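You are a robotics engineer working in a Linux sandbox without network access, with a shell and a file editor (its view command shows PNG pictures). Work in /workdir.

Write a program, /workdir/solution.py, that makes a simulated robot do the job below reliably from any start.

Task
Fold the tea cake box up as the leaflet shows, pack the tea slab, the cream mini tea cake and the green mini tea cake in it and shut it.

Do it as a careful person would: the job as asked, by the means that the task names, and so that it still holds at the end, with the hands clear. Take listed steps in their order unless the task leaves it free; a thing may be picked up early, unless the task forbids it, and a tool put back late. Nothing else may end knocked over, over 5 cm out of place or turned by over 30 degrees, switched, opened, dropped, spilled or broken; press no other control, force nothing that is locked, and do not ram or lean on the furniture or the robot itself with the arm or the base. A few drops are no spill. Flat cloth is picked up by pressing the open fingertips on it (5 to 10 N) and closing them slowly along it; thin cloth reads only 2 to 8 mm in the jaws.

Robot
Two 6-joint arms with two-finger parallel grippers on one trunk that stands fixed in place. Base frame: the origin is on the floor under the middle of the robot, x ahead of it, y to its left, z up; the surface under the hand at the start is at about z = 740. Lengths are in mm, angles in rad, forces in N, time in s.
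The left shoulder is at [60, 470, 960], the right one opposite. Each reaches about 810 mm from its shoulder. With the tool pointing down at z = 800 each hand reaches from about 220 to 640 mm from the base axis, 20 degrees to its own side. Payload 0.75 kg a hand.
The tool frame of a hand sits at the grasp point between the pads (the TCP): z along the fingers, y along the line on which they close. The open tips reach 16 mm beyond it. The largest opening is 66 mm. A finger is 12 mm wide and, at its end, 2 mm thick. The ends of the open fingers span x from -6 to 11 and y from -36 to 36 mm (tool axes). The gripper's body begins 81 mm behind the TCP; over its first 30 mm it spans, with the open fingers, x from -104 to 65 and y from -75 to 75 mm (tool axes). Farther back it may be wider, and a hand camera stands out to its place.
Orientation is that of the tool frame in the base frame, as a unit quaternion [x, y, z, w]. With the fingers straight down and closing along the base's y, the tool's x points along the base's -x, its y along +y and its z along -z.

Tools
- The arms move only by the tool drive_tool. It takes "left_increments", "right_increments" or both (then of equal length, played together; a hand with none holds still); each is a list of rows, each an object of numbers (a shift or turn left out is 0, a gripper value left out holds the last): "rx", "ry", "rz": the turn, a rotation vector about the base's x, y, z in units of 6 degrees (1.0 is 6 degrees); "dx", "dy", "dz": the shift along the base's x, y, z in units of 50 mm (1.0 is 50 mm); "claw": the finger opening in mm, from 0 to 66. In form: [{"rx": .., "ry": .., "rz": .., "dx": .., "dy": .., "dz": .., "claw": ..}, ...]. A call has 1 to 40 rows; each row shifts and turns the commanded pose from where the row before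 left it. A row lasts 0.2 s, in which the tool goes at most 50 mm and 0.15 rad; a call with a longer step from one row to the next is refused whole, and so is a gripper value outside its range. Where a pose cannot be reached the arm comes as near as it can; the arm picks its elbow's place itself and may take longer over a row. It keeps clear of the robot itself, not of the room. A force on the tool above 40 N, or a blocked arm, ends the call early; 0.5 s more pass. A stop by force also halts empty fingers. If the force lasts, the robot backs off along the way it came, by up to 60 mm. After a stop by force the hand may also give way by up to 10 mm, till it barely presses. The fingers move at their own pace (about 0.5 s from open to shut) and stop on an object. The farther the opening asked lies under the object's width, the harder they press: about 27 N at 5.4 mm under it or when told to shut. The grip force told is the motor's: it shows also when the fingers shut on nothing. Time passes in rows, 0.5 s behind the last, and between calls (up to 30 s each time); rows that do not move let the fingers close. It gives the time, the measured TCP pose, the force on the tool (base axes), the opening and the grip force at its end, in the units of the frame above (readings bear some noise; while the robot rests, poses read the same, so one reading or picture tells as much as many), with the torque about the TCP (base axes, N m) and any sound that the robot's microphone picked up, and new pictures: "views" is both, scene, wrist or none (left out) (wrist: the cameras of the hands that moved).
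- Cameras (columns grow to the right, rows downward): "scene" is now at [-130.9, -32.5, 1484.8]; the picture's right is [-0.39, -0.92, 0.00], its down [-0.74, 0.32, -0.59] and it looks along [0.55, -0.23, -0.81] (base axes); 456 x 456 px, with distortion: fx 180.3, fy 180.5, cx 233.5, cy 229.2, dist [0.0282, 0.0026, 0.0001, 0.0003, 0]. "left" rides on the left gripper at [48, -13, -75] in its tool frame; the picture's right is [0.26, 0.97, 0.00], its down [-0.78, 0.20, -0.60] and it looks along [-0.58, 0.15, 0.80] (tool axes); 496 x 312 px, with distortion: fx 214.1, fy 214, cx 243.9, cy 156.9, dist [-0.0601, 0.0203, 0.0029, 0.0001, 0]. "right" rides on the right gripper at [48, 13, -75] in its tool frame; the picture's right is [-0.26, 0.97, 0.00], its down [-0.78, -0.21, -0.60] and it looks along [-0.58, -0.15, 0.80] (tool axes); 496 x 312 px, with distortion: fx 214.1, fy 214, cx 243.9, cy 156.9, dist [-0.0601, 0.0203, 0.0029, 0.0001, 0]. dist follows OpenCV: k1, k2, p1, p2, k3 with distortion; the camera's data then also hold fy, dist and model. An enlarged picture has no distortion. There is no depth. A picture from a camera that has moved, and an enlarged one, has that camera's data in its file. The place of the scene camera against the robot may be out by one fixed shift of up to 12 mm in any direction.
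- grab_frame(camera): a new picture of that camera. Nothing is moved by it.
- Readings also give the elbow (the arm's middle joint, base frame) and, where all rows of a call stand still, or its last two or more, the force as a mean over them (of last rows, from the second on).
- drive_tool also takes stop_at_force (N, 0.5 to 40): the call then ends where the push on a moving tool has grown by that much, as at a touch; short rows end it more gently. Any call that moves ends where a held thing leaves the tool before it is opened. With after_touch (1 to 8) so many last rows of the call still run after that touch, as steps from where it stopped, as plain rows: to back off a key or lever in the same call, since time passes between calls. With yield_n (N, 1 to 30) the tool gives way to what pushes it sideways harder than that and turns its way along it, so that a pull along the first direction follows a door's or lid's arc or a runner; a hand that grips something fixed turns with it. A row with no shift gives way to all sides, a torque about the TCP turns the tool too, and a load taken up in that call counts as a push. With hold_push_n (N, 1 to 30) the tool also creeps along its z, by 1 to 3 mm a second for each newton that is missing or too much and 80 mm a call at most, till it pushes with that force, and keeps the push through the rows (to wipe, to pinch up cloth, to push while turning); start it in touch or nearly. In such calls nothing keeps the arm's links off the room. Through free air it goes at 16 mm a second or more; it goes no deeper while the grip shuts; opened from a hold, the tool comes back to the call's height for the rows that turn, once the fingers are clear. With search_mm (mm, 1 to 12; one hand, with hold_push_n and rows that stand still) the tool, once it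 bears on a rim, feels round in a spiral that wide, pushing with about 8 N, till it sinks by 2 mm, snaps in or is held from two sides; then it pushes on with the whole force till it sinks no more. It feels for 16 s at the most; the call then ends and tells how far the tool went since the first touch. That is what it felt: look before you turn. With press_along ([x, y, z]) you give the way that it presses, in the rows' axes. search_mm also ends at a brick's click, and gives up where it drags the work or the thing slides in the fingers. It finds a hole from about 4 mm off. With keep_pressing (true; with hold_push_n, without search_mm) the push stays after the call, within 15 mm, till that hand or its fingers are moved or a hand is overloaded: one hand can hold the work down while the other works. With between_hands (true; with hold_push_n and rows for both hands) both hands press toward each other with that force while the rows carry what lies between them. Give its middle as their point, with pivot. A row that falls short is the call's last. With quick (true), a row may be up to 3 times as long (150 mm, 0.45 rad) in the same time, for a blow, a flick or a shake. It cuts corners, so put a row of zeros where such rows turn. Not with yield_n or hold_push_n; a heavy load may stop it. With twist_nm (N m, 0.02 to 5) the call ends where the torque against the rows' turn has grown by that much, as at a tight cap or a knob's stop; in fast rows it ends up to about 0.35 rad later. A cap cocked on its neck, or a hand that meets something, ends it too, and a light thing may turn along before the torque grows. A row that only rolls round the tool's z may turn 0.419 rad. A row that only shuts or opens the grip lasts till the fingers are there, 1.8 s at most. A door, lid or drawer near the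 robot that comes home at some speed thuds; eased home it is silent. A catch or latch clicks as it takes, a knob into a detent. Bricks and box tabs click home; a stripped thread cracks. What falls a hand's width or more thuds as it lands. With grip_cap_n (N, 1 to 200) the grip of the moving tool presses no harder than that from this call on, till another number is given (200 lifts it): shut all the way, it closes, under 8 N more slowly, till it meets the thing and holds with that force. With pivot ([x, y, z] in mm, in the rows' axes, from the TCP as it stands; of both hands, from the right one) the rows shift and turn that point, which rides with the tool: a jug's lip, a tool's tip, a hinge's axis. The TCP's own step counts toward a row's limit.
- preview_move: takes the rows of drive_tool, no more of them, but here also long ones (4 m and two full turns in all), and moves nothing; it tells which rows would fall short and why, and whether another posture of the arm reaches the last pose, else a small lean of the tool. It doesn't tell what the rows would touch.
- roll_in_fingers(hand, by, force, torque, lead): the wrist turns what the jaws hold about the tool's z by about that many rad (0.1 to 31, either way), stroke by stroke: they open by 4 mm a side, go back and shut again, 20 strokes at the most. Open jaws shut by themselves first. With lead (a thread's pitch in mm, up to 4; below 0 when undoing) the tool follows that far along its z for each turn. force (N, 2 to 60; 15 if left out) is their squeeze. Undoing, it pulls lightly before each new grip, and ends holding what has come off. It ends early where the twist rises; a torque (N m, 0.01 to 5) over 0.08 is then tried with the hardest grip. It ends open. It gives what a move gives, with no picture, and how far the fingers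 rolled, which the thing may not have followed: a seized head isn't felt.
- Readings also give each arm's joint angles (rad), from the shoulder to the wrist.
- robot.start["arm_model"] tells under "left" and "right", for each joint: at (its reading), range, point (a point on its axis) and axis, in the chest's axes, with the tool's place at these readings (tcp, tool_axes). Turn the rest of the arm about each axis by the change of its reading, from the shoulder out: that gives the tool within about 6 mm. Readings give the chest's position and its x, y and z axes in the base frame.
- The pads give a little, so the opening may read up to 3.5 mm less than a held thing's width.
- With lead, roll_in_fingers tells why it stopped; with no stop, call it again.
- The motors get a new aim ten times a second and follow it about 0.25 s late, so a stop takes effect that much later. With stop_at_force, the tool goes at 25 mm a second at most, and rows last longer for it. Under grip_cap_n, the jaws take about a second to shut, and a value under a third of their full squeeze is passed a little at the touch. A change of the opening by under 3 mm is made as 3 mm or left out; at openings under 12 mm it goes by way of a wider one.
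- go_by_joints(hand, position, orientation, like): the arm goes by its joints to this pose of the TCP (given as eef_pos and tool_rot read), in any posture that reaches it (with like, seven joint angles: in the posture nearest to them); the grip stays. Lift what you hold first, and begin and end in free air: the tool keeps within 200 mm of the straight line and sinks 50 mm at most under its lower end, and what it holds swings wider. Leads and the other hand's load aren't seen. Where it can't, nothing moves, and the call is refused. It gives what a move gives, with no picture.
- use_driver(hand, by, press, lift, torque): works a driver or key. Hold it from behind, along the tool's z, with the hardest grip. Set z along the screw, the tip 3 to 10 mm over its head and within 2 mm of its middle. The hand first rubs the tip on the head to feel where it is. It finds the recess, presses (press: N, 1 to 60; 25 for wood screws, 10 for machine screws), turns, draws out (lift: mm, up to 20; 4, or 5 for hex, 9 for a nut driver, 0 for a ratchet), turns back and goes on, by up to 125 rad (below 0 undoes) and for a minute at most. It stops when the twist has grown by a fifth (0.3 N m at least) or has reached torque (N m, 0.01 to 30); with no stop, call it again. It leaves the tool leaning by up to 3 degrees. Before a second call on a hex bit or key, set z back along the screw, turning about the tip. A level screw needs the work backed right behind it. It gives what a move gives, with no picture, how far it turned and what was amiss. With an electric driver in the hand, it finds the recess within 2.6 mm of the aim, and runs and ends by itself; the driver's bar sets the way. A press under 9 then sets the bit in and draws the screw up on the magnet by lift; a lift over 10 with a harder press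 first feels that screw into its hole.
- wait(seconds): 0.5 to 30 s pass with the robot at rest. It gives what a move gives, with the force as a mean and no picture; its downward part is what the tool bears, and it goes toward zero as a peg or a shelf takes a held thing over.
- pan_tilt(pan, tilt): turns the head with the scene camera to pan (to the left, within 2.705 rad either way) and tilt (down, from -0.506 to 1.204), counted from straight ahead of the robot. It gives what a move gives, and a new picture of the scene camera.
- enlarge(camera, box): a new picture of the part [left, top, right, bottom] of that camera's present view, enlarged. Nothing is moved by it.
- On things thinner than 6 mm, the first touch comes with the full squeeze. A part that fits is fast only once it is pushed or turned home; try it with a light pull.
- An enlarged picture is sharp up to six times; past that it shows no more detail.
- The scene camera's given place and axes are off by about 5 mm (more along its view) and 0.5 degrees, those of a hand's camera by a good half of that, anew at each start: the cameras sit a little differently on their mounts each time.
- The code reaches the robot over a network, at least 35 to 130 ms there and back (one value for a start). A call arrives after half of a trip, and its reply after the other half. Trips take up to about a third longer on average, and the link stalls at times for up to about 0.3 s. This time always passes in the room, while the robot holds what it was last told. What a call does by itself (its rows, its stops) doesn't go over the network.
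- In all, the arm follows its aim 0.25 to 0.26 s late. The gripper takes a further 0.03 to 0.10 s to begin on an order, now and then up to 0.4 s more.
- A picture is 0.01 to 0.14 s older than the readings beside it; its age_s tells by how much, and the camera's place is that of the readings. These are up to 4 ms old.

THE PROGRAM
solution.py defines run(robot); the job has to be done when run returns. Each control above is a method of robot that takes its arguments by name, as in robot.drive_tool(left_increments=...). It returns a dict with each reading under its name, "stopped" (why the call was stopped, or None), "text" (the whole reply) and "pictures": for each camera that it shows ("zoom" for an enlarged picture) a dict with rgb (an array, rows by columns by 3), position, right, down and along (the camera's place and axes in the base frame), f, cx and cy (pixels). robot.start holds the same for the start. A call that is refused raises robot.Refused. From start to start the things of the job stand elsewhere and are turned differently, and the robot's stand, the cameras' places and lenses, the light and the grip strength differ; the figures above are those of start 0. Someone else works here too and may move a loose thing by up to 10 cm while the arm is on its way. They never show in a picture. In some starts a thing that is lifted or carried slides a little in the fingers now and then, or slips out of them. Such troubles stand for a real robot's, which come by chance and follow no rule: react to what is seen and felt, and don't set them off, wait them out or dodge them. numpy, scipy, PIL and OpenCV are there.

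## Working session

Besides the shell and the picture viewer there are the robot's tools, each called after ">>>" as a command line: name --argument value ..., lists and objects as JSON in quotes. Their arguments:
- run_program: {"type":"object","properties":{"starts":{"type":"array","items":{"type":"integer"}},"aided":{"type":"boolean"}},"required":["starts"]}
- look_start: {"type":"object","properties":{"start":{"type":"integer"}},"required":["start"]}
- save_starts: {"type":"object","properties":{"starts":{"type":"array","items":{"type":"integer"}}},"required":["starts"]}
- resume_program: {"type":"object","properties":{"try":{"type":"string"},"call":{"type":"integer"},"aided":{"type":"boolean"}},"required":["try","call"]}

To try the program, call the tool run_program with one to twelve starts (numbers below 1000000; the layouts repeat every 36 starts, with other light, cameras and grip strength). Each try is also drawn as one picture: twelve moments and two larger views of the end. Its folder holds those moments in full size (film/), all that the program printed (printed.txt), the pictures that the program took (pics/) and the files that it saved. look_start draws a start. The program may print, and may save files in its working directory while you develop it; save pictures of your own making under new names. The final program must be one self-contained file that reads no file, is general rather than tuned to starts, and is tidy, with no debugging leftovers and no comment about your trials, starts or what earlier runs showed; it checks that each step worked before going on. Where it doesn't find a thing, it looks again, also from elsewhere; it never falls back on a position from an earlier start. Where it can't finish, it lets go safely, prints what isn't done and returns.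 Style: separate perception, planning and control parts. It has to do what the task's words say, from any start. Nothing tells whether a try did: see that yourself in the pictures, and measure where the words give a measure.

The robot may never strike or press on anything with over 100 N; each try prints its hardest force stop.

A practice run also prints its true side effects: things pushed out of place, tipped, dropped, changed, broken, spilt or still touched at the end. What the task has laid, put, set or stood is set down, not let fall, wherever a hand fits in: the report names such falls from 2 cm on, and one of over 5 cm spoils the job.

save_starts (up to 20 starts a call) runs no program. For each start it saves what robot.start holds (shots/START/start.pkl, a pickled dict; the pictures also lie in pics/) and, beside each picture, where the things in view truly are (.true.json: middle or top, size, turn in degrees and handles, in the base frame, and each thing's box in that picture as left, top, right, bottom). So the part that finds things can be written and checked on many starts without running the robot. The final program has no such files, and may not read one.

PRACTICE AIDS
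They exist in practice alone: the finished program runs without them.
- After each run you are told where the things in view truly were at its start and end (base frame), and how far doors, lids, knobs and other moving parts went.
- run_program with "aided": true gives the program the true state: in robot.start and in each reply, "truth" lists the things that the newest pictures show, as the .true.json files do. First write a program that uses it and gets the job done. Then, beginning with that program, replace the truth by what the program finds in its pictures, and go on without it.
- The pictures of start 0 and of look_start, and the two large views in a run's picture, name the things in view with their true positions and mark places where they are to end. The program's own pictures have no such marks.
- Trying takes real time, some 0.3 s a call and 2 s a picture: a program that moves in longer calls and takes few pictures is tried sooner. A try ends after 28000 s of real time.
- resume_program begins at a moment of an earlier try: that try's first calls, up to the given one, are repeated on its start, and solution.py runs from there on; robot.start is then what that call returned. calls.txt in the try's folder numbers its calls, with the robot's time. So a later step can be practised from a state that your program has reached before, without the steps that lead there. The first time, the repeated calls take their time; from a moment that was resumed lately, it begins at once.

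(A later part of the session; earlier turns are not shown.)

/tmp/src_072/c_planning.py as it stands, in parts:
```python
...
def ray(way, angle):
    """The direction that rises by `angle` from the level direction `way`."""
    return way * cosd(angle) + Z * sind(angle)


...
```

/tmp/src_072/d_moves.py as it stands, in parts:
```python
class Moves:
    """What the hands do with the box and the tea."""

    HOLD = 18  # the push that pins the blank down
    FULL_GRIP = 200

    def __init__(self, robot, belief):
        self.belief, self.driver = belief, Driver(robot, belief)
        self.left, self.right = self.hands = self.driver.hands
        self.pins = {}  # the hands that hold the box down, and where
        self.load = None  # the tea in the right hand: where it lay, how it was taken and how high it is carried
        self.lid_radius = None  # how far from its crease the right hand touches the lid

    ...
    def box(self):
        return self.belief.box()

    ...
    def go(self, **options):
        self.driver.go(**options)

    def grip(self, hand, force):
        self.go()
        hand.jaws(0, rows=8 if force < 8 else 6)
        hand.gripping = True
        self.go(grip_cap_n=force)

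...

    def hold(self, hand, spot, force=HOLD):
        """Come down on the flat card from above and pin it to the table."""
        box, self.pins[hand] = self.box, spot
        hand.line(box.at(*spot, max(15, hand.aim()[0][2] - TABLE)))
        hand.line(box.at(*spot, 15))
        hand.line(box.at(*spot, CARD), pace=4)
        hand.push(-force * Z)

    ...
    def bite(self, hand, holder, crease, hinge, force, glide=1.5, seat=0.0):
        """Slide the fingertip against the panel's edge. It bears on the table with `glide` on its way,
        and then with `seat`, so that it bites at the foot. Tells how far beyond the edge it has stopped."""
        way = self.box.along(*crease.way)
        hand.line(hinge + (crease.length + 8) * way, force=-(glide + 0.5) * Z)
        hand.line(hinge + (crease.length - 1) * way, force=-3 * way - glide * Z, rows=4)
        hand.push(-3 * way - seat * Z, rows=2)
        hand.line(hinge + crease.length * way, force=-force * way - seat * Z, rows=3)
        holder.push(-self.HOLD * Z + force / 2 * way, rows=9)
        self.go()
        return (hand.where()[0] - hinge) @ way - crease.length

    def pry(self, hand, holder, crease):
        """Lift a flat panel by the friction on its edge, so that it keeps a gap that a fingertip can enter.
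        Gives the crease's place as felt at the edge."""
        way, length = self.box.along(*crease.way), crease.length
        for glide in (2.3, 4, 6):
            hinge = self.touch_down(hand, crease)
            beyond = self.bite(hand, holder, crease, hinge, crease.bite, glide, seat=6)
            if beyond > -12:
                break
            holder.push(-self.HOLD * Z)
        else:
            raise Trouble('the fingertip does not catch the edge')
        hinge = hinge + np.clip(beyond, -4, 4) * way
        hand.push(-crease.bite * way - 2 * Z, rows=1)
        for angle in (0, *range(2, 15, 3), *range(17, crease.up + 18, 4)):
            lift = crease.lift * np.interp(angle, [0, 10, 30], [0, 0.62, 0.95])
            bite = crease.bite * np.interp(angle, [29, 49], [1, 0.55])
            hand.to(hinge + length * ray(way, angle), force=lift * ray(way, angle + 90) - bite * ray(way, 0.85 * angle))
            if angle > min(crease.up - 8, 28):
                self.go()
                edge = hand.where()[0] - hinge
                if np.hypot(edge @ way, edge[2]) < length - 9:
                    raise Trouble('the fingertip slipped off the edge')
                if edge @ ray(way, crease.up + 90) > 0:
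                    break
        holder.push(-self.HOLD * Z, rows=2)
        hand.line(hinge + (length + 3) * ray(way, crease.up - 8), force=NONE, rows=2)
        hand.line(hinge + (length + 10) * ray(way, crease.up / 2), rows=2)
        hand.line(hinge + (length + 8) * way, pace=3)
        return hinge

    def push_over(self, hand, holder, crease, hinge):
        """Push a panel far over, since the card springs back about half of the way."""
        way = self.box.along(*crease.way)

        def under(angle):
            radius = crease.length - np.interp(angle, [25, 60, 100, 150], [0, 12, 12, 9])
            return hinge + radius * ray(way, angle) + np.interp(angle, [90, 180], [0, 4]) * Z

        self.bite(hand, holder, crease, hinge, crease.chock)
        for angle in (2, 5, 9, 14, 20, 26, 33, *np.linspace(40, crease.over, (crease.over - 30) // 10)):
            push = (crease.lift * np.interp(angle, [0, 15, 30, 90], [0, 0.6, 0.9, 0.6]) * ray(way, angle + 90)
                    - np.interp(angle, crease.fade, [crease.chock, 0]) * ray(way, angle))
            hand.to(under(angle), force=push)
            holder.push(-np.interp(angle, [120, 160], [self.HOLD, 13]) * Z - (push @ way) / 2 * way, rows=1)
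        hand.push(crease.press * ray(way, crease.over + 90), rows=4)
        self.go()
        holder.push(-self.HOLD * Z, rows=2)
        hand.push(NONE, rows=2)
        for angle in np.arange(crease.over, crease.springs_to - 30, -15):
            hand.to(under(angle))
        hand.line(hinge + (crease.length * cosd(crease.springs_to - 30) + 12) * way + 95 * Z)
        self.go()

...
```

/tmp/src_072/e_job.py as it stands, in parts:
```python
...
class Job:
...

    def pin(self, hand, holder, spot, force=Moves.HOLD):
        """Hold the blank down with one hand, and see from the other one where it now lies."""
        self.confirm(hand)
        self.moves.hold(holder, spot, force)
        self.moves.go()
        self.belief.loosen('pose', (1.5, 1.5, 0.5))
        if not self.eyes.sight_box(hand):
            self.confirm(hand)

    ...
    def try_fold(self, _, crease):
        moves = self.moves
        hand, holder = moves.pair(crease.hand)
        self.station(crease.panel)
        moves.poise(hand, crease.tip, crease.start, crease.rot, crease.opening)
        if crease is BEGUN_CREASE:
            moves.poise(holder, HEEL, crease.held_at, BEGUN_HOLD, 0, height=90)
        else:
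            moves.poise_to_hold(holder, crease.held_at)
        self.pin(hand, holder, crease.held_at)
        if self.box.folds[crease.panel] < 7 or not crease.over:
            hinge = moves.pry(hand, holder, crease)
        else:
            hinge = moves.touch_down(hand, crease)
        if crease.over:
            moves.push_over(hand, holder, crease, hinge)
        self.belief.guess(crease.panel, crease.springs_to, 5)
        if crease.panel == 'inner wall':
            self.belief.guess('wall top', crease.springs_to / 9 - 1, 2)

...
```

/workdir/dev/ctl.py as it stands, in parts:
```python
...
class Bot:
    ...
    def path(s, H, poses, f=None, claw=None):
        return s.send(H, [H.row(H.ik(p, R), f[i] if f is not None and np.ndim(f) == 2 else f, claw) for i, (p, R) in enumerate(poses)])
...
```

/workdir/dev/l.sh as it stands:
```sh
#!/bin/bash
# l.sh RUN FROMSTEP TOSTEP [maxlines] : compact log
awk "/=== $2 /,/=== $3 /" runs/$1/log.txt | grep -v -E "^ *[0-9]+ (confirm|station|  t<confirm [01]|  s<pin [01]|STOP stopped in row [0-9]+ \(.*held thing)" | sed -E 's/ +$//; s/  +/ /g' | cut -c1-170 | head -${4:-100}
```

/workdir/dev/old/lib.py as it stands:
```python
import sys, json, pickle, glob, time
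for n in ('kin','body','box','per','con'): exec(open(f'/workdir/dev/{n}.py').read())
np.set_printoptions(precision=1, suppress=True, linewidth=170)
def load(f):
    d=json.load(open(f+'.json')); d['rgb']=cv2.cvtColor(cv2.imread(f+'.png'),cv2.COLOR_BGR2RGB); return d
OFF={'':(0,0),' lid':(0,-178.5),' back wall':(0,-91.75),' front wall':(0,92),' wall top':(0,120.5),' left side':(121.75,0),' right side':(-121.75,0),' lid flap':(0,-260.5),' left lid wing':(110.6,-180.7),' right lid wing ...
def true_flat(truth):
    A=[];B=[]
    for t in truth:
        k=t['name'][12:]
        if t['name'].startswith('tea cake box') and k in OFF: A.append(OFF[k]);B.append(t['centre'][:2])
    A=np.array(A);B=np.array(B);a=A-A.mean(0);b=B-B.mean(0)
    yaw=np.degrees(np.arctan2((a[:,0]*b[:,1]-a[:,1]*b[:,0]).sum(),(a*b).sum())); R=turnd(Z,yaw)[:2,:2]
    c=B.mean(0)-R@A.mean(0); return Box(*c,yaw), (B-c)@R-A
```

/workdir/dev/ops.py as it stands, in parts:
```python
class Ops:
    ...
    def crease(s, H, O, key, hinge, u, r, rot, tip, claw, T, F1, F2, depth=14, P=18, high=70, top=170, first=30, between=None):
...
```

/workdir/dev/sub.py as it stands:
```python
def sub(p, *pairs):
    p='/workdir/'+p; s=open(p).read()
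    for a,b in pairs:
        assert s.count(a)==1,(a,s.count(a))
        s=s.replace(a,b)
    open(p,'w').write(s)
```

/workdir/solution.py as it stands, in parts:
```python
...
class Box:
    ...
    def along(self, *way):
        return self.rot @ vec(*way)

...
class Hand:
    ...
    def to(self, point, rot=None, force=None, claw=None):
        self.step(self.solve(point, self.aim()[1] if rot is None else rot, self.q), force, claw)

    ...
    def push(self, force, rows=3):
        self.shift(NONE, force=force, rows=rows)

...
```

```bash
cd /workdir && for s in 19 36 37 39 41 42 43 44 45 46 47 48; do echo "--- $s"; dev/l.sh 072_start$s 17 99 100 | grep -E "tuck_flap|felt" | cut -c1-140 | head -7; done
```

```text
--- 19
494 felt lid=65 r=56 box [386.5 39.7 -0.9] err [ 0.5 -3.3 0.1]
495 tuck_flap L[1,99,104] e[1,1,-1] F[4,-2,-4] o0 R[-2,-46,55] e[-2,-1,-5] F[4,4,-1] o66 inn=99
495 felt lid=66 r=56 box [386.5 35.8 -0.9] err [ 0.5 -7.2 0.1]
496 tuck_flap L[-2,48,80] e[-2,-1,-1] F[-4,7,3] o0 R[-3,-46,56] e[-3,-1,-5] F[5,0,-2] o66 flap=114 bw=89
496 felt lid=65 r=56 box [386.4 32.3 -0.9] err [ 0.4 -10.7 0.1]
497 tuck_flap L[-5,52,57] e[-5,-1,-3] F[1,2,-1] o0 R[-3,-38,50] e[-3,3,2] F[-4,-10,8] o66 flap=125 lid=74 bw=90
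497 felt lid=76 r=56 box [386.5 35.4 -0.9] err [ 0.5 -7.6 0.1]
--- 36
433 felt lid=63 r=57 box [383.7 39.7 -0.5] err [ 6.7 -7.3 0.5]
434 tuck_flap L[-1,99,105] e[-1,1,0] F[3,-2,-3] o0 R[-3,-44,58] e[-3,0,-3] F[1,-1,-1] o66 top=80
434 felt lid=64 r=57 box [383.7 37.8 -0.5] err [ 6.7 -8.2 0.5]
435 tuck_flap L[-2,47,81] e[-2,-2,-1] F[-4,6,2] o0 R[-6,-44,57] e[-6,-1,-4] F[3,-1,-1] o66 bw=89 lid=63 flap=115 Ffe=90
435 felt lid=65 r=57 box [383.7 34.8 -0.5] err [ 7.7 -11.2 0.5]
436 tuck_flap L[-5,52,57] e[-5,-2,-3] F[1,2,-1] o0 R[-6,-37,52] e[-6,3,2] F[-6,-9,5] o66 bw=91 lid=74 flap=122
436 felt lid=76 r=57 box [383.7 38.4 -0.5] err [ 7.7 -7.6 0.5]
--- 37
476 felt lid=63 r=57 box [392.1 45.6 -1.2] err [0.1 0.6 0.8]
477 tuck_flap L[-1,98,106] e[-1,0,1] F[5,-2,-4] o0 R[-3,-43,59] e[-3,0,-3] F[2,0,-2] o66
477 felt lid=64 r=57 box [392.1 44.2 -1.2] err [ 0.1 -0.8 0.8]
478 tuck_flap L[-3,47,82] e[-3,-2,1] F[-3,6,2] o0 R[-5,-44,57] e[-5,-1,-4] F[5,1,-1] o66 bw=89 flap=114 lid=63
478 felt lid=65 r=57 box [392. 40.7 -1.2] err [ 0. -4.3 0.8]
479 tuck_flap L[-7,51,57] e[-7,-2,-3] F[0,3,-1] o0 R[-4,-37,53] e[-4,3,3] F[-4,-9,6] o66 bw=90 flap=123 lid=73
479 felt lid=75 r=57 box [392.1 44.6 -1.2] err [-0.9 -1.4 0.8]
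--- 39
439 felt lid=64 r=56 box [385.8 39.1 -1. ] err [1.8 1.1 1. ]
440 tuck_flap L[-3,98,105] e[-3,0,0] F[3,-2,-4] o0 R[-3,-45,57] e[-3,-1,-4] F[3,5,-2] o66
440 felt lid=65 r=56 box [385.8 36.3 -1. ] err [ 1.8 -1.7 1. ]
441 tuck_flap L[0,47,83] e[0,-2,2] F[-4,7,3] o0 R[-4,-46,56] e[-4,-1,-5] F[3,0,-2] o66 bw=85 lid=70 flap=105
441 felt lid=66 r=56 box [385.7 32.3 -1. ] err [ 2.7 -4.7 1. ]
442 tuck_flap L[-5,54,58] e[-5,0,-2] F[2,2,1] o0 R[-5,-39,48] e[-5,2,0] F[-5,-9,6] o66 bw=88 lid=80 flap=112 Fbe=89 box=[383, 35, -1]
442 felt lid=78 r=56 box [385.7 34.2 -1. ] err [ 2.7 -0.8 0. ]
--- 41
427 felt lid=64 r=57 box [388.5 45.6 -0.3] err [ 0.5 -3.4 0.7]
428 tuck_flap L[-1,97,106] e[-1,-1,1] F[4,-3,-4] o0 R[-5,-44,58] e[-5,-1,-4] F[0,-1,-1] o66
428 felt lid=65 r=57 box [388.5 42.4 -0.3] err [ 0.5 -5.6 0.7]
429 tuck_flap L[-2,47,81] e[-2,-2,0] F[-5,7,2] o0 R[-5,-45,56] e[-5,-1,-5] F[1,-2,0] o66 bw=89 flap=117
429 felt lid=66 r=57 box [388.4 38.5 -0.3] err [ 0.4 -9.5 0.7]
430 tuck_flap L[-4,52,58] e[-4,-1,-2] F[2,1,-1] o0 R[-5,-37,51] e[-5,3,1] F[-5,-10,8] o66 bw=90 flap=129 lid=74
430 felt lid=77 r=57 box [388.5 41.7 -0.3] err [ 0.5 -7.3 -0.3]
--- 42
468 felt lid=65 r=56 box [390.3 46.8 -1. ] err [ 0.3 -5.2 -0. ]
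469 tuck_flap L[0,99,105] e[0,1,0] F[5,-3,-3] o0 R[-4,-44,56] e[-4,0,-5] F[4,6,-2] o66 inn=98
469 felt lid=66 r=56 box [390.2 44. -1. ] err [ 0.2 -7. -0. ]
470 tuck_flap L[-2,47,82] e[-2,-2,0] F[-5,8,2] o0 R[-5,-45,56] e[-5,0,-6] F[3,-1,-1] o66 bw=87 flap=114 lid=66 Ffe=90
470 felt lid=66 r=56 box [390.2 40.4 -1. ] err [ 1.2 -10.6 -0. ]
471 tuck_flap L[-3,53,57] e[-3,-1,-3] F[2,2,1] o0 R[-5,-36,50] e[-5,4,1] F[-5,-8,6] o66 bw=90 flap=122 lid=75
471 felt lid=77 r=56 box [390.3 45.1 -1. ] err [ 1.3 -5.9 -0. ]
--- 43
463 felt lid=63 r=56 box [388.3 40.4 -1. ] err [ 1.3 -1.6 1. ]
464 tuck_flap L[-4,99,104] e[-4,1,-1] F[3,-2,-4] o0 R[-4,-45,57] e[-4,-1,-4] F[5,6,-1] o66
464 felt lid=64 r=56 box [388.2 37.2 -1. ] err [ 1.2 -3.8 1. ]
465 tuck_flap L[-2,47,82] e[-2,-2,0] F[-4,7,2] o0 R[-5,-45,56] e[-5,-1,-4] F[2,0,0] o66 bw=87 lid=66 flap=114
465 felt lid=66 r=56 box [388.2 33.8 -1. ] err [ 1.2 -7.2 1. ]
466 tuck_flap L[-4,53,57] e[-4,-1,-3] F[1,2,-1] o0 R[-5,-37,49] e[-5,4,1] F[-5,-8,7] o66 Nbe=90 bw=90 lid=77 flap=123 Fbe=90
466 felt lid=77 r=56 box [388.3 37.6 -1. ] err [ 2.3 -3.4 1. ]
--- 44
462 felt lid=64 r=57 box [379.8 37.7 -0.3] err [-1.2 -4.3 0.7]
463 tuck_flap L[-2,98,104] e[-2,0,-1] F[3,-1,-4] o0 R[-2,-43,57] e[-2,0,-4] F[4,3,-1] o66 top=83
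463 felt lid=65 r=57 box [379.8 35.5 -0.3] err [-1.2 -5.5 0.7]
464 tuck_flap L[-1,48,83] e[-1,-1,1] F[-4,7,3] o0 R[-4,-44,56] e[-4,0,-5] F[6,1,-1] o66 bw=85 Nbe=92 flap=102 Fbe=92 lid=70
464 felt lid=66 r=57 box [379.8 32.7 -0.3] err [-1.2 -8.3 0.7]
465 tuck_flap L[-4,54,57] e[-4,1,-3] F[1,4,1] o0 R[-4,-37,50] e[-4,3,0] F[-5,-9,7] o66 bw=88 Nbe=89 flap=112 Fbe=89 lid=80 box=[381, 40, -1]
465 felt lid=78 r=57 box [379.8 36. -0.3] err [-1.2 -4. 0.7]
--- 45
510 felt lid=65 r=57 box [390.1 42.5 -1.6] err [2.1 0.5 0.4]
511 tuck_flap L[-1,99,106] e[-1,1,1] F[4,-2,-3] o0 R[-5,-44,56] e[-5,0,-5] F[3,5,-2] o66
511 felt lid=66 r=57 box [390. 39.8 -1.6] err [ 2. -1.2 0.4]
512 tuck_flap L[-4,47,82] e[-4,-2,1] F[-4,7,2] o0 R[-6,-44,57] e[-6,0,-4] F[4,1,-1] o66 flap=115 Nfe=90 lid=61
512 felt lid=65 r=57 box [389.9 37.4 -1.6] err [ 1.9 -3.6 0.4]
513 tuck_flap L[-6,52,57] e[-6,-2,-3] F[3,2,0] o0 R[-5,-37,51] e[-5,3,2] F[-4,-10,7] o66 flap=126 lid=74 top=83
513 felt lid=76 r=57 box [390. 40.4 -1.6] err [ 1. -1.6 0.4]
--- 46
473 felt lid=65 r=55 box [390.5 47.5 -1. ] err [1.5 0.5 1. ]
474 tuck_flap L[-1,100,105] e[-1,2,0] F[2,-2,-4] o0 R[-4,-47,56] e[-4,-1,-4] F[4,5,-1] o66 lid=62
474 felt lid=65 r=55 box [390.4 43.6 -1. ] err [ 1.4 -3.4 1. ]
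475 tuck_flap L[-3,47,81] e[-3,-2,0] F[-5,7,2] o0 R[-5,-46,56] e[-5,0,-5] F[3,0,0] o65 bw=89 flap=116
475 felt lid=65 r=55 box [390.3 40.3 -1. ] err [ 1.3 -6.7 1. ]
476 tuck_flap L[-4,53,57] e[-4,-1,-3] F[2,2,0] o0 R[-4,-38,48] e[-4,3,1] F[-5,-10,7] o66 bw=90 flap=124 lid=74
476 felt lid=77 r=55 box [390.4 43. -1. ] err [ 1.4 -4. 1. ]
--- 47
479 felt lid=64 r=57 box [386.9 39.7 -1.2] err [-0.1 -1.3 0.8]
480 tuck_flap L[-2,99,105] e[-2,1,0] F[4,-3,-3] o0 R[-3,-44,56] e[-3,-1,-4] F[4,4,-1] o66
480 felt lid=65 r=57 box [386.8 36.6 -1.2] err [-0.2 -3.4 0.8]
481 tuck_flap L[-4,48,82] e[-4,-1,1] F[-4,7,2] o0 R[-5,-44,56] e[-5,-1,-5] F[4,1,0] o66 flap=115
481 felt lid=65 r=57 box [386.7 33.1 -1.2] err [-0.3 -6.9 0.8]
482 tuck_flap L[-5,53,57] e[-5,-1,-3] F[2,2,0] o0 R[-4,-36,51] e[-4,4,1] F[-6,-8,6] o66 lid=74 flap=127
482 felt lid=76 r=57 box [386.8 37.1 -1.2] err [-0.2 -4.9 0.8]
--- 48
407 felt lid=62 r=56 box [390.9 45. -1.5] err [4.9 3. 0.5]
408 tuck_flap L[0,98,105] e[0,0,0] F[4,-2,-3] o0 R[-5,-44,58] e[-5,0,-2] F[5,5,0] o66
408 felt lid=63 r=56 box [390.8 43.8 -1.5] err [4.8 1.8 0.5]
409 tuck_flap L[-2,46,81] e[-2,-3,0] F[-4,7,2] o0 R[-5,-45,57] e[-5,-1,-3] F[6,2,-1] o65 bw=89 lid=63 flap=114
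409 felt lid=64 r=56 box [390.8 40.9 -1.5] err [ 4.8 -1.1 0.5]
410 tuck_flap L[-4,52,55] e[-4,-1,-5] F[0,2,-1] o0 R[-5,-39,50] e[-5,2,1] F[-5,-10,6] o65 bw=91 lid=75 flap=119
410 felt lid=77 r=56 box [390.8 42.5 -1.5] err [4.8 0.5 0.5]
```

```bash
cd /workdir && cat src/c_planning.py | head -230; grep -n "flap" src/a_geometry.py
```

```text
# ---------------------------------------------------------------------------------------------------------------------
# Planning
# ---------------------------------------------------------------------------------------------------------------------

PLATE_EDGE, PLATE_TOP = 185, 833  # the robot's own base plate
GRIP_HEIGHT = 9  # of the pads over the underside of a piece of tea

FRONT_HINGE, BACK_HINGE, LID_HINGE = vec(66.5, 1.4), vec(-66.5, 1.4), vec(-66.5, 51.9)  # (y, z) on the shut box
RIDGE = (-82, 60)  # where a fingertip presses the top of the front wall
LATCHED = {'front wall': 89.5, 'wall top': 82, 'inner wall': 98, 'far side': 89, 'near side': 89,
           'far front ear': 90, 'near front ear': 90}
UNLATCHED = {'front wall': 48, 'wall top': 15, 'inner wall': 80, 'far side': 82, 'near side': 82}
LID_STATES = [dict(zip(('back wall', 'lid', 'flap'), folds))  # shut, sprung open, raised, lifted and flat
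              for folds in ((88, 93, 86), (58, 40, 62), (40, 2, 60), (22, 2, 60), (3, 0, 60))]
FLOOR_GAP = (0, 4)  # a place on the floor that the packed tea leaves free

Station = namedtuple('Station', 'from_plate from_edge from_back farthest y slack', defaults=[1])
STATIONS = {  # the room that each piece of work needs about the middle of the box, and where both hands reach it
    'far side': Station(115, 60, 214, 372, 55), 'near side': Station(227, 175, 112, 480, 55),
    'far ear': Station(145, 80, 190, 388, 40), 'near ear': Station(206, 90, 125, 435, 45),
    'inner wall': Station(162, 85, 178, 392, 47),
    'far wing': Station(130, 80, 206, 385, 95), 'near wing': Station(220, 165, 112, 470, 128),
    'flap': Station(155, 95, 112, 464, 128),
    'inside': Station(165, 85, 140, 392, 42), 'back wall': Station(165, 85, 140, 388, 42, slack=1.6),
    'lid': Station(165, 85, 140, 392, 42, slack=3.5)}


def from_own_side(side, lean):
    """Tool axes of a hand that leans in from its own side, with its camera block underneath."""
    return attitude(90 * side, -90 * side, lean)


def ray(way, angle):
    """The direction that rises by `angle` from the level direction `way`."""
    return way * cosd(angle) + Z * sind(angle)


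def rearward(angle):
    """The direction (y, z) that rises by `angle` from the lid's side of the box."""
    return vec(-cosd(angle), sind(angle))


def on_lid(back, lid, radius):
    """Where (y, z) a fingertip touches the lid's outer face, `radius` from its crease, at these two folds."""
    return BACK_HINGE + 50.5 * rearward(back) + radius * rearward(back + lid) + 2 * rearward(back + lid - 90)


def is_raised(folds):
    """Whether the back wall is creased far enough for the right hand to get in under the lid."""
    return folds['back wall'] + min(folds['lid'], 24) / 2 > 31


def on_flap(lid, flap):
    """Where (y, z) a fingertip touches the flap's outer face while the back wall is upright."""
    return LID_HINGE + 123 * rearward(90 + lid) + 29 * rearward(90 + lid + flap) + 2.5 * rearward(lid + flap)


class Crease:
    """How a flat panel is folded, in the box's frame: the outer finger of one hand bites its free edge,
    pries it `up` and pushes it `over`, while the other hand holds the blank down at `held_at`.

    `lift` is the push round the crease, `press` the last push, and `least` the fold that has to remain.
    The finger pushes toward the crease with `bite` to pry, and later with `chock`, fading between the angles `fade`.
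    """

    def __init__(self, panel, hand, hinge, length, held_at, lift, least, over=None, press=0, lean=0, up=27,
                 chock=5.5, fade=(25, 60)):
        self.panel, self.hand, self.length, self.held_at = panel, hand, length, held_at
        self.lift, self.least, self.over, self.press = lift, least, over, press
        self.up, self.chock, self.fade = up, chock, fade
        self.hinge, self.way = vec(*hinge, 0), vec(*PANELS[panel][2], 0)
        across = self.way[0] != 0
        upright = from_own_side(SIDES[hand], lean) if across else attitude(0, 180, lean)
        self.rot = turnd(np.cross(Z, self.way), 9.5) @ upright
        self.opening, self.bite = (66, 11.5) if across else (35, 15)
        self.springs_to = 0.53 * (over - 10) if over else 0.3 * up
        self.tip = (HEEL if lean else TIP) + np.sign(self.rot[:, 1] @ self.way) * self.opening / 2 * Y
        self.start = self.hinge + (length + 8) * self.way


CREASES = {crease.panel: crease for crease in (
    Crease('far side', 'left', (96.5, 35), 50.5, (0, -20), lift=4.5, least=76, over=170, press=23, lean=24),
    Crease('near side', 'right', (-96.5, -35), 50.5, (0, 20), lift=4.5, least=76, over=170, press=23, lean=24),
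    Crease('inner wall', 'left', (0, 121), 51, (0, -40), lift=5, least=72, over=176, press=16, chock=8, fade=(40, 80)),
    Crease('far wing', 'right', (92.7, -193), 41.8, (0, -142), lift=4.5, least=84, over=176, press=15, lean=24),
    Crease('near wing', 'right', (-92.7, -193), 41.8, (0, -142), lift=4.5, least=84, over=176, press=15, lean=14),
    Crease('flap', 'right', (-25, -240), 41, (15, -142), lift=7, least=47, over=120, press=4))}
# The inner wall's crease is first softened with a finger on the front wall, or the creases beside it would give instead.
BEGUN_CREASE = Crease('inner wall', 'left', (24, 121), 51, (6, 81), lift=6, least=14, lean=14, up=62)
BEGUN_HOLD = attitude(-90, 75, 34)


class Ear:
    """How an ear is swung in, in the box's frame: the hand on its side of the box does it."""

    LEANS = {'far back ear': 34, 'near back ear': 5, 'far front ear': 15, 'near front ear': 0}

    def __init__(self, panel):
        end, side = panel.split()[:2]
        self.panel, self.wall, self.station, self.front = panel, end + ' side', end + ' ear', side == 'front'
        self.hand, self.held_at = ('left', (0, -110)) if self.front else ('right', (0, 95))
        self.signs = vec(ENDS[end], SIDES[self.hand], 1)
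        self.rot = from_own_side(SIDES[self.hand], self.LEANS[panel])
        self.tip = TIP + np.sign(self.rot[0, 1] * ENDS[end]) * 33 * Y

    def sweep(self, angle):
        """Where the outer fingertip is when the ear has come round by `angle`. It pushes low, so that
        the side wall stays upright, and rises on the way, so that the ear clears the floor."""
        hinge = vec(np.interp(angle, [45, 90, 130], [99.5, 100.5, 96.5]), 63, np.interp(angle, [20, 90], [12, 28]))
        return self.signs * (hinge + 47 * vec(-sind(angle), cosd(angle), 0))

    def squeeze(self, angle, outer):
        """Middle and opening of jaws whose inner finger draws the ear on toward the side wall."""
        inner = 95 - 42 * sind(angle) + 1.4 * cosd(angle)
        opening = min(66, outer - inner)
        along = 63 + 42 * cosd(angle) + np.interp(angle, [110, 160], [6, 0])
        return self.signs * vec(inner + opening / 2, along, 26), opening


def calibration_views(side, box):
    """Poses of a hand over the blank that between them show how each of its joints is off."""
    arm, facing = Arm(side), 90 * side
    anchor = vec(min(box.pose[0], 420), box.pose[1] - 50, TABLE)
    for (x, y, z), rot in (((0, -30, 130), from_own_side(side, 28)), ((70, -60, 70), from_own_side(side, 30)),
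                           ((-50, 50, 110), attitude(0, -facing, 10)), ((-50, -20, 110), attitude(0, -facing, 45)),
                           ((10, 40, 110), attitude(160 - 20 * side, 0, 20)),
                           ((-20, 100, 120), attitude(-facing, -facing, 10))):
        for back in range(12):
            point = anchor + vec(x, y * side, z) + back * vec(-10, 20 * side, 0)
            if arm.inverse(point - rot @ TIP, rot)[1] > 0.08:
                yield point, rot
                break


def columns(points, step=20):
    """Points, and more of them straight down to the table."""
    stack = np.vstack([points - drop * Z for drop in range(0, 260, step)])
    return stack[stack[:, 2] > TABLE + 2]


def standing_card(box):
    edges = box.placed(EDGE_PANELS, EDGE_POINTS)
    return columns(edges[edges[:, 2] > TABLE + 8])


# How a piece of tea is moved: the tool's axes at both ends, the pose that the piece gets, and how high it is carried.
Transfer = namedtuple('Transfer', 'take put spot height')


class Bench:
    """The free strip of the table, and where on it the box and the tea can go."""

    SPOTS = {'tea slab': [(8, -36)], 'cream cake': [(38, 19), (-38, 19)], 'green cake': [(-38, 19), (38, 19)]}
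    LANE = -262  # the blank keeps to the left of this y

    def __init__(self, clutter, errors):
        """`errors` are those of the right arm, which moves the tea."""
        lane = clutter[abs(clutter[:, 1]) < 260, 0]
        self.edge, self.back = lane[lane < 340].max(initial=230), lane[lane > 480].min(initial=760)
        self.clutter = clutter[(clutter[:, 0] > self.edge + 20) & (clutter % 12 == clutter[:1] % 12).all(1)]
        plate = [(x, y, PLATE_TOP) for x in (PLATE_EDGE, PLATE_EDGE - 30) for y in range(-640, 641, 20)]
        self.fixtures = columns(np.vstack([plate, np.c_[self.clutter, [TABLE + 250] * len(self.clutter)]]), 30)
        self.arm, self.errors = Arm(SIDES['right']), errors
        self.closer = NONE  # how far the stations are shifted toward an arm that has fallen short

    def station(self, work, box, slack):
        """The pose that the box has to be brought to for a piece of work, or None if it lies well."""
        need, (x, y, yaw) = STATIONS[work], box.pose - self.closer
        slack = max(slack, need.slack)
        high = min(self.back - need.from_back, need.farthest)
        low = min(max(PLATE_EDGE + need.from_plate, self.edge + need.from_edge), high + 10)
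        if low - 6 * slack <= x <= high + 6 * slack and abs(y - need.y) < 9 * slack and abs(yaw) < 4.5 * slack:
            return None
        margin = min(8, (high - low) / 2)
        return vec(np.clip(x, low + margin, high - margin), need.y, 0) + self.closer

    def drag_spots(self, box, goal):
        """Where each hand presses on the blank to slide it, and how it leans; the right one only if it reaches.
        The farther apart they press, and the nearer to corners, the less they slip when the blank has to turn."""
        ends, card = (box, Box(goal, box.folds.values())), standing_card(box)

        def lean_at(side, spot):
            if min(end.at(*spot, 0)[0] for end in ends) < max(PLATE_EDGE + 95, self.edge + 12):
                return None
            for lean in (20, 12, 28, 34):
                rot, arm = from_own_side(side, lean), Arm(side)
                places = [end.at(*spot, z) - rot @ HEEL for end in ends for z in (CARD, 80)]
                if (min(arm.inverse(place, rot)[1] for place in places) > 0.13
                        and hand_gap(hand_blocks(side, 0), places[0], rot, card) > 14
                        and min(hand_gap(hand_blocks(side, 0), place, rot, self.fixtures) for place in places) > 10):
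                    return lean
            return None

        diagonals = [((-85, 50), (80, -228)), ((85, 50), (-80, -228))]
        middles = itertools.product(((0, 50), FLOOR_GAP, (0, -70)), ((0, -228), (0, -195), (50, -228)))
        for spots in (*diagonals, *middles):
            leans = [lean_at(side, spot) for side, spot in zip(SIDES.values(), spots)]
            if all(leans):
                return dict(zip(SIDES, zip(spots, leans)))
        return {'left': (FLOOR_GAP, 18)}

    def in_the_way(self, tea):
        x, y, _ = tea.placed(tea.pose, tea.corners).T
        return ((y > self.LANE) & (x < max(self.edge + 175, 410) + 185)).any()

    def inside(self, tea, box):
        """Whether a piece of tea lies within the walls of the box."""
        x, y, _ = box.local(tea.placed(tea.pose, tea.corners)).T
        return abs(x).max() < 98 and y.min() > -65.5 and y.max() < 62

    def spots_in(self, box, tea, others):
        """A piece's own place in the box or, if others lie there, the roomiest ones that are left."""
        def free(places):
            spots = [vec(*box.at(x, y, 0)[:2], box.pose[2], TABLE + CARD) for x, y in places]
            return [spot for spot in spots if self.distance(tea, spot, others) > 1.5]

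        rest = itertools.product(range(-56, 57, 14), (19, -7, -31))
        return free(self.SPOTS[tea.name])[:1] or sorted(free(rest), key=lambda spot: -self.distance(tea, spot, others))[:4]

    def spots_aside(self, tea, others):
        """Places for a piece of tea to wait in, clear of the blank's lane."""
        spots = [vec(x, y, 0, TABLE) for x in range(max(self.edge + 70, 340), min(self.back - 70, 540), 30)
                 for y in range(self.LANE - 45, -500, -25)]
        free = [min(self.distance(tea, spot, others), np.linalg.norm(self.clutter - spot[:2], axis=1).min(initial=1e3) - 70,
                    45) - np.linalg.norm(spot[:2] - tea.pose[:2]) / 50 for spot in spots]
        return [spots[k] for k in np.argsort(free)[::-1][:5] if free[k] > 10]

    @staticmethod
    def distance(tea, spot, others):
        rim = tea.placed(spot, tea.rim)[:, None, :2]
185:        'flap': ('lid', (0, -240), (0, -1), both_halves([(75.5, -281), (87.5, -240)]))}
```

```bash
cd /workdir && for r in 071 072; do for d in runs/${r}_start*; do n=$(basename $d); echo "--- $n $(dev/l.sh $n 12 13 | grep -E ' pry | bite |t<look' | sed -E 's/ +/ /g' | grep -oE 'box=\[[^]]*\]|flap=[0-9]+' | tr '\n' ' ')"; done; done
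```

```text
--- 071_start14 flap=14 box=[424, 130, 0] flap=19 flap=37 box=[426, 131, 0] flap=27 flap=65 
--- 071_start17 flap=12 flap=16 box=[463, 129, 1] flap=24 flap=7 flap=65 
--- 071_start18 flap=23 box=[424, 118, -1] flap=29 flap=14 flap=63 
--- 071_start19 flap=14 box=[425, 138, -1] flap=20 flap=28 flap=9 flap=58 
--- 071_start2 flap=17 box=[462, 134, 1] flap=23 flap=37 flap=33 flap=67 
--- 071_start20 flap=16 box=[425, 133, -2] flap=20 flap=24 flap=8 flap=61 
--- 071_start21 flap=19 box=[423, 127, -3] flap=24 flap=7 flap=57 
--- 071_start22 flap=22 box=[426, 132, -2] flap=3 flap=58 
--- 071_start23 flap=16 box=[415, 128, 0] flap=22 flap=36 flap=30 flap=65 
--- 071_start24 flap=18 box=[428, 135, -1] flap=24 flap=5 flap=58 
--- 071_start25 flap=14 box=[425, 133, -1] flap=21 flap=24 flap=7 flap=63 
--- 071_start4 flap=15 box=[423, 126, 0] flap=19 flap=28 flap=12 flap=65 
--- 072_start19 flap=18 box=[433, 137, -4] flap=1 flap=2 flap=26 box=[446, 146, -8] flap=7 flap=65 
--- 072_start36 flap=12 flap=14 flap=21 box=[407, 134, 1] flap=30 flap=16 flap=67 
--- 072_start37 flap=15 box=[427, 127, -1] flap=21 flap=34 flap=29 flap=67 
--- 072_start39 flap=19 box=[423, 125, -1] flap=28 flap=10 flap=65 
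--- 072_start41 flap=13 flap=20 box=[412, 130, 1] flap=25 flap=39 flap=31 flap=66 
--- 072_start42 flap=17 box=[424, 134, 0] flap=23 flap=31 flap=15 flap=65 
--- 072_start43 flap=15 box=[460, 129, -1] flap=17 flap=24 flap=41 flap=31 flap=65 
--- 072_start44 flap=17 box=[415, 134, -1] flap=23 flap=58 flap=30 flap=65 
--- 072_start45 flap=19 box=[467, 132, -2] flap=3 flap=32 box=[478, 141, -4] flap=27 flap=28 flap=67 box=[461, 126, -1] 
--- 072_start46 flap=13 box=[415, 126, 0] flap=16 flap=24 flap=38 flap=31 flap=66 
--- 072_start47 flap=12 box=[462, 129, 0] flap=17 flap=24 flap=76 flap=34 box=[465, 128, -1] flap=67 
--- 072_start48 flap=13 box=[409, 121, 0] flap=18 flap=24 flap=32 flap=14 flap=67 box=[411, 120, 0] 
```

```bash
cd /workdir; cat dev/reach.py | head -60; sed -n 1,80p dev/dry.py
```

```text
# least joint room of each step with the box at the far/left corner of what its station accepts
import sys; sys.argv = sys.argv[:1]; sys.path.insert(0, '/workdir/dev')
import dry; from dry import *
from lib import *
rooms = {}
def solve(self, point, rot, near=None):
    q, room = self.arm.inverse(point - rot @ self.tip, rot, near, self.belief[self.name]); k = (dry.F.k, self.name[0])
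    if dry.F.k and room < rooms.get(k, (9,))[0]: rooms[k] = room, CASE, int(np.argmin(np.minimum(q - Arm.LIMITS[:, 0], Arm.LIMITS[:, 1] - q))) + 1, sys._getframe(3).f_code.co_name
    return q
Hand.solve = solve; Driver.go = dry._go
def station(self, work):
    need = STATIONS[work]; s = need.slack
    self.belief.guess('pose', vec(need.farthest + 6 * s, need.y + 9 * s * CASE[0], 4.5 * s * CASE[1]))
Job.station = station; Job.pack = Job.is_packed = lambda *a: True
for CASE in itertools.product((1, -1), (1, -1)):
    F = dry.F = Fake(2); F.back, F.edge = LAY[2]; F.pose = true_flat(F.truth); F.pics = 0; F.warn = []; F.moves = []; F.seen = 0
    F.teas = [vec(400, -440, 0, TABLE), vec(500, -440, 0, TABLE), vec(450, -340, 0, TABLE)]; run(F)
for k, v in sorted(rooms.items()):
    if v[0] < .1: print(k, f'{v[0]:.3f}', *v[1:])
# dry run with a perfect kinematic robot and perfect eyes: checks reach, clearances and code errors.  dry.py START... [-v]
import sys; sys.path.insert(0, '/workdir/dev')
from lib import *
LAY = {0: (595, 230), 1: (635, 230), 2: (700, 295), 3: (640, 235), 4: (580, 230), 5: (535, 230), 6: (640, 250), 7: (690, 285), 8: (525, 230), 9: (695, 290), 10: (545, 230), 11: (695, 295)}
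class Fake:
    class Refused(Exception): pass
    def __init__(s, n):
        s.start = pickle.load(open(f'/workdir/shots/{n}/start.pkl', 'rb')); s.t = 0; s.calls = 0; s.r = dict(s.start, stopped=None, heard='click, click')
        d = json.load(open(f'/workdir/shots/{n}/pics/000_scene.true.json')); s.truth = d if isinstance(d, list) else d.get('things', d)
    def drive_tool(s, **k):
        s.calls += 1; s.r = dict(s.r)
        for h, g in SIDES.items():
            rows = k.get(h + '_increments') or []
            p = np.array(s.r[h + '_eef_pos'], float); R = Rotation.from_quat(s.r[h + '_tool_rot']); q = np.array(s.r[h + '_joint angles'])[Hand.JOINTS]
            for w in rows:
                p = p + 50 * np.array([w.get(a, 0) for a in ('dx', 'dy', 'dz')]); R = Rotation.from_rotvec(np.radians(6) * np.array([w.get(a, 0) for a in ('rx', 'ry', 'rz')])) * R
                q = Arm(g).inverse(p, R.as_matrix(), q)[0]
                if 'claw' in w: s.r[h + '_opening'] = w['claw']
            s.r[h + '_eef_pos'] = p; s.r[h + '_tool_rot'] = R.as_quat(); s.r[h + '_joint angles'] = np.insert(q, 2, 0)
            if rows: n = len(rows)
        s.t += n * .2 + .6; return s.r
    def pan_tilt(s, **k): return s.r
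Hand.SLACK = Hand.SLACK * 0; Arm.sag = lambda s, q: 0 * q
REAL = Hand.STIFFNESS; Hand.STIFFNESS = Hand.STIFFNESS * 1e6
def count(r=True):
    def f(*a, **k): F.pics += 1; return r
    return f
Eyes.track_box = Eyes.sight_box = Eyes.track_tea = Eyes.refind_tea = count(); Eyes.wrist = lambda *a: None
Eyes.find_box = lambda s, *p: s.belief.guess('pose', F.pose)
def find_tea(s, *teas):
    for t, p in zip(teas, F.teas): t.pose = p
Eyes.find_tea = find_tea
class View:
    def not_table(s, *a):
        g = TopView.GRID.reshape(-1, 2); return g[(g[:, 0] >= F.back) | (g[:, 0] <= F.edge) | (g[:, 1] < -540)]
Eyes.survey = lambda s: View()
def after(name, f):
    old = getattr(Moves, name)
    def new(s, *a, **k):
        r = old(s, *a, **k); v = f(s, *a); return r if v is None else v
    setattr(Moves, name, new)
after('pinch_ear', lambda s, h, e: s.belief.guess(e.panel, 93)); after('drag', lambda s, h, g: F.moves.append(g.round().astype(int).tolist()))
after('lift_clear', lambda s: F.k == 8 and [s.belief.guess(p, 75) for p in ('far side', 'near side')] and None)
Moves.holds = lambda s, t: True
after('raise_lid', lambda s, a: s.belief.expect(LID_STATES[2], 2)); after('press_lid', lambda s: s.belief.expect(LID_STATES[0], 2))
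_look = Job.look
def look(s, *a, **k):
    if JITTER and F.moves and F.seen != len(F.moves):
        F.seen = len(F.moves); s.belief.guess('pose', s.belief['pose'] + RNG.choice([-1, 1], 3) * vec(5.9 + 8 * (RNG.random() < .5), 8.9, 4.4))
    return _look(s, *a, **k)
Job.look = look; JITTER = '-j' in sys.argv; RNG = np.random.default_rng(int(time.time()))
_prep = Job.prepare
def prepare(s):
    _prep(s)
    if JITTER:
        v = pickle.load(open(sorted(glob.glob(RNG.choice(glob.glob('/workdir/runs/070*')) + '/snap*.pkl'))[-1], 'rb'))['values']; s.belief.values[:36] = v[:36]; s.bench.errors = s.belief['right']
Job.prepare = prepare
def points(blocks):
    return np.vstack([np.stack(np.meshgrid(*[np.linspace(a, b, 2 + int((b - a) / 30)) for a, b in blk]), -1).reshape(-1, 3) for blk in blocks])
_step, _go = Hand.step, Driver.go
def step(self, q, force=None, claw=None):
    n = len(self.path); _step(self, q, force, claw); self.claw = claw if claw is not None else getattr(self, 'claw', 66)
    cmd = q + self.arm.torques(q, self.force, self.aim()[0]) / REAL + vec(0, .012 - .03, 0, 0, 0, 0)
    self.trace = getattr(self, 'trace', []) + [(q, self.claw, min((cmd - Arm.LIMITS[:, 0]).min(), (Arm.LIMITS[:, 1] - cmd).min()))] * (len(self.path) - n)
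def go(self, **o):
    T = [getattr(h, 'trace', []) or [(h.q, getattr(h, 'claw', 66), 1)] for h in self.hands]
    if any(h.path for h in self.hands):
        m = dict.fromkeys(('hands', 'plate', 'J5', 'stand', 'room', 'card'), 1e3); box = self.hands[0].belief.box(); E = box.placed(EDGE_PANELS, EDGE_POINTS); E = E[E[:, 2] > TABLE + 8]
        for i in range(0, max(map(len, T))):
            S = [t[min(i, len(t) - 1)] for t in T]
            B = [hand_blocks(h.side, s[1]) for h, s in zip(self.hands, S)]; P = [h.arm.forward(s[0]) for h, s in zip(self.hands, S)]
            pts = [PTS(h.side, round(s[1] / 6) * 6) @ p[1].T + p[0] for h, s, p in zip(self.hands, S, P)]; A = np.vstack(pts)
            if np.linalg.norm(P[0][0] - P[1][0]) < 350: m['hands'] = min(m['hands'], hand_gap(B[0], *P[0], pts[1]), hand_gap(B[1], *P[1], pts[0]))
            m['plate'] = min(m['plate'], np.maximum(A[:, 0] - 185, A[:, 2] - 833).min()); m['stand'] = min(m['stand'], np.maximum(F.back - A[:, 0] + .15 * (A[:, 2] - TABLE), A[:, 2] - 1010).min())
            m['J5'] = min(m['J5'], *[np.degrees(abs(s[0][4])) for h, s in zip(self.hands, S) if h.path]); m['room'] = min(m['room'], *[s[2] * 100 for s in S])
            for b, p in zip(B, P):
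                if len(E) and p[0][2] < 900: m['card'] = min(m['card'], hand_gap(b[:4], *p, E))
        w = [f'{n}={v:.0f}' for (n, v), lim in zip(m.items(), (15, 10, 12, 10, 5, 8)) if v < lim]
        f = sys._getframe(1); names = []
        while len(names) < 2:
```

```bash
cd /workdir && cp src/c_planning.py /tmp/c_keep.py && for v in "(-25, -240), 41, (-22, -142)" "(-12, -240), 41, (-10, -142)" "(0, -240), 41, (0, -142)"; do cp /tmp/c_keep.py src/c_planning.py; sed -i "s/(-25, -240), 41, (15, -142)/$v/" src/c_planning.py; echo "## $v"; python3 dev/dry.py 0 2 8 2>&1 | grep -oE "(12:[^;]*|^==.*|Stopped.*)" | tr '\n' ';'; echo; python3 dev/reach.py | grep "(12"; done; cp /tmp/c_keep.py src/c_planning.py; python3 dev/reach.py
```

```text
## (-25, -240), 41, (-22, -142)
== layout 0 [318.4  71.9  -0.1];12:push_over<try_fold hands=0;== layout 2 [490.9 215.7 -14.6];12:push_over<try_fold hands=0;== layout 8 [343. 135.  -1.];12:push_over<try_fold hands=0;
## (-12, -240), 41, (-10, -142)
== layout 0 [318.4  71.9  -0.1];12:push_over<try_fold hands=0;== layout 2 [490.9 215.7 -14.6];12:push_over<try_fold hands=0;== layout 8 [343. 135.  -1.];12:push_over<try_fold hands=0;
## (0, -240), 41, (0, -142)
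== layout 0 [318.4  71.9  -0.1];12:push_over<try_fold hands=0;== layout 2 [490.9 215.7 -14.6];12:push_over<try_fold hands=0;== layout 8 [343. 135.  -1.];12:push_over<try_fold hands=0;
The box is folded, packed and shut.
The box is folded, packed and shut.
The box is folded, packed and shut.
The box is folded, packed and shut.
(3, 'r') 0.073 (1, 1) 2 jaws_at
(7, 'r') 0.046 (1, -1) 2 shift
(9, 'r') 0.050 (1, -1) 2 shift
(10, 'r') 0.082 (1, 1) 2 bite
(11, 'l') 0.087 (-1, 1) 2 shift
(12, 'l') 0.052 (-1, 1) 2 hold
(16, 'r') 0.030 (1, 1) 2 try_back
```

```bash
cd /workdir && python3 - <<'EOF'
import sys
sys.path.insert(0,'/workdir/dev')
from sub import sub
sub('src/c_planning.py',
("""GRIP_HEIGHT = 9  # of the pads over the underside of a piece of tea
""","""GRIP_HEIGHT = 9  # of the pads over the underside of a piece of tea
HOLD = 18  # the push that pins the blank down
"""),
("""    pries it `up` and pushes it `over`, while the other hand holds the blank down at `held_at`.
""","""    pries it `up` and pushes it `over`, while the other hand holds the blank down at `held_at` with `hold`.
"""),
("""    The finger pushes toward the crease with `bite` to pry, and later with `chock`, fading between the angles `fade`.
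""","""    The finger pushes toward the crease with `bite` to pry, and later with `chock`, fading between the angles `fade`.
    A push `aside` along x keeps the blank from turning about the holding finger.
"""),
("""                 chock=5.5, fade=(25, 60)):
""","""                 chock=5.5, fade=(25, 60), hold=HOLD, aside=0):
"""),
("""        self.up, self.chock, self.fade = up, chock, fade
""","""        self.up, self.chock, self.fade, self.hold, self.aside = up, chock, fade, hold, aside
"""),
("""lift=7, least=47, over=120, press=4))}""","""lift=7, least=47, over=120, press=4, hold=23, aside=2.5))}"""))
sub('src/d_moves.py',
("""    HOLD = 18  # the push that pins the blank down
""",""),
("""        holder.push(-self.HOLD * Z + force / 2 * way, rows=9)""","""        holder.push(-crease.hold * Z + force / 2 * way, rows=9)"""),
("""                break
            holder.push(-self.HOLD * Z)
""","""                break
            holder.push(-crease.hold * Z)
"""),
("""        hinge = hinge + np.clip(beyond, -4, 4) * way
        hand.push(-crease.bite * way - 2 * Z, rows=1)
""","""        hinge, aside = hinge + np.clip(beyond, -4, 4) * way, self.box.along(crease.aside, 0, 0)
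        hand.push(aside - crease.bite * way - 2 * Z, rows=1)
"""),
("""            hand.to(hinge + length * ray(way, angle), force=lift * ray(way, angle + 90) - bite * ray(way, 0.85 * angle))
""","""            hand.to(hinge + length * ray(way, angle),
                    force=aside + lift * ray(way, angle + 90) - bite * ray(way, 0.85 * angle))
"""),
("""                    break
        holder.push(-self.HOLD * Z, rows=2)
""","""                    break
        holder.push(-crease.hold * Z, rows=2)
"""),
("""[self.HOLD, 13])""","""[crease.hold, 13])"""),
("""        self.go()
        holder.push(-self.HOLD * Z, rows=2)
""","""        self.go()
        holder.push(-crease.hold * Z, rows=2)
"""))
sub('src/e_job.py',
("force=Moves.HOLD","force=HOLD"),
("self.pin(hand, holder, crease.held_at)","self.pin(hand, holder, crease.held_at, crease.hold)"))
EOF
grep -n "HOLD" src/*.py dev/debug.py dev/dry.py | cut -c1-150; python3 dev/dry.py 0 2 | cut -c1-330; python3 dev/b.py final; wc solution.py; awk 'length>120' solution.py | wc -l; awk '{ if (length>m) m=length } END {print m}' solution.py; python3 -m pyflakes solution.py 2>&1 | head
```

```text
src/c_planning.py:7:HOLD = 18  # the push that pins the blank down
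src/c_planning.py:69:                 chock=5.5, fade=(25, 60), hold=HOLD, aside=0):
src/c_planning.py:92:BEGUN_HOLD = attitude(-90, 75, 34)
src/d_moves.py:106:    def hold(self, hand, spot, force=HOLD):
src/e_job.py:73:    def pin(self, hand, holder, spot, force=HOLD):
src/e_job.py:155:            moves.poise(holder, HEEL, crease.held_at, BEGUN_HOLD, 0, height=90)
== layout 0 [318.4  71.9  -0.1]
The box is folded, packed and shut.
   calls 271 pics 110 time 823 [[318, 55, 0], [420, 55, 0], [380, 40, 0], [399, 45, 0], [384, 47, 0], [377, 95, 0], [413, 128, 0], [384, 42, 0]]
    7:bite<pry hands=8; 7:pry<try_fold hands=8; 7:pry<try_fold hands=12; 7:pry<try_fold hands=13; 7:pry<try_fold hands=14; 7:pry<try_fold hands=9; 7:pry<try_fold hands=6; 7:pry<try_fold hands=3; 7:lift_clear<fold hands=8; 9:lift_clear<build_front hands=15; 17:tip_lid<try_shut card=-13
== layout 2 [490.9 215.7 -14.6]
The box is folded, packed and shut.
   calls 283 pics 114 time 851 [[364, 55, 0], [474, 55, 0], [380, 40, 0], [399, 45, 0], [384, 47, 0], [378, 95, 0], [464, 128, 0], [384, 42, 0]]
    7:bite<pry hands=8; 7:pry<try_fold hands=8; 7:pry<try_fold hands=12; 7:pry<try_fold hands=13; 7:pry<try_fold hands=14; 7:pry<try_fold hands=9; 7:pry<try_fold hands=6; 7:pry<try_fold hands=3; 7:lift_clear<fold hands=8; 9:lift_clear<build_front hands=15; 17:tip_lid<try_shut card=-13
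 2067 11856 99443 solution.py
14
132
python3.13: No module named pyflakes
```

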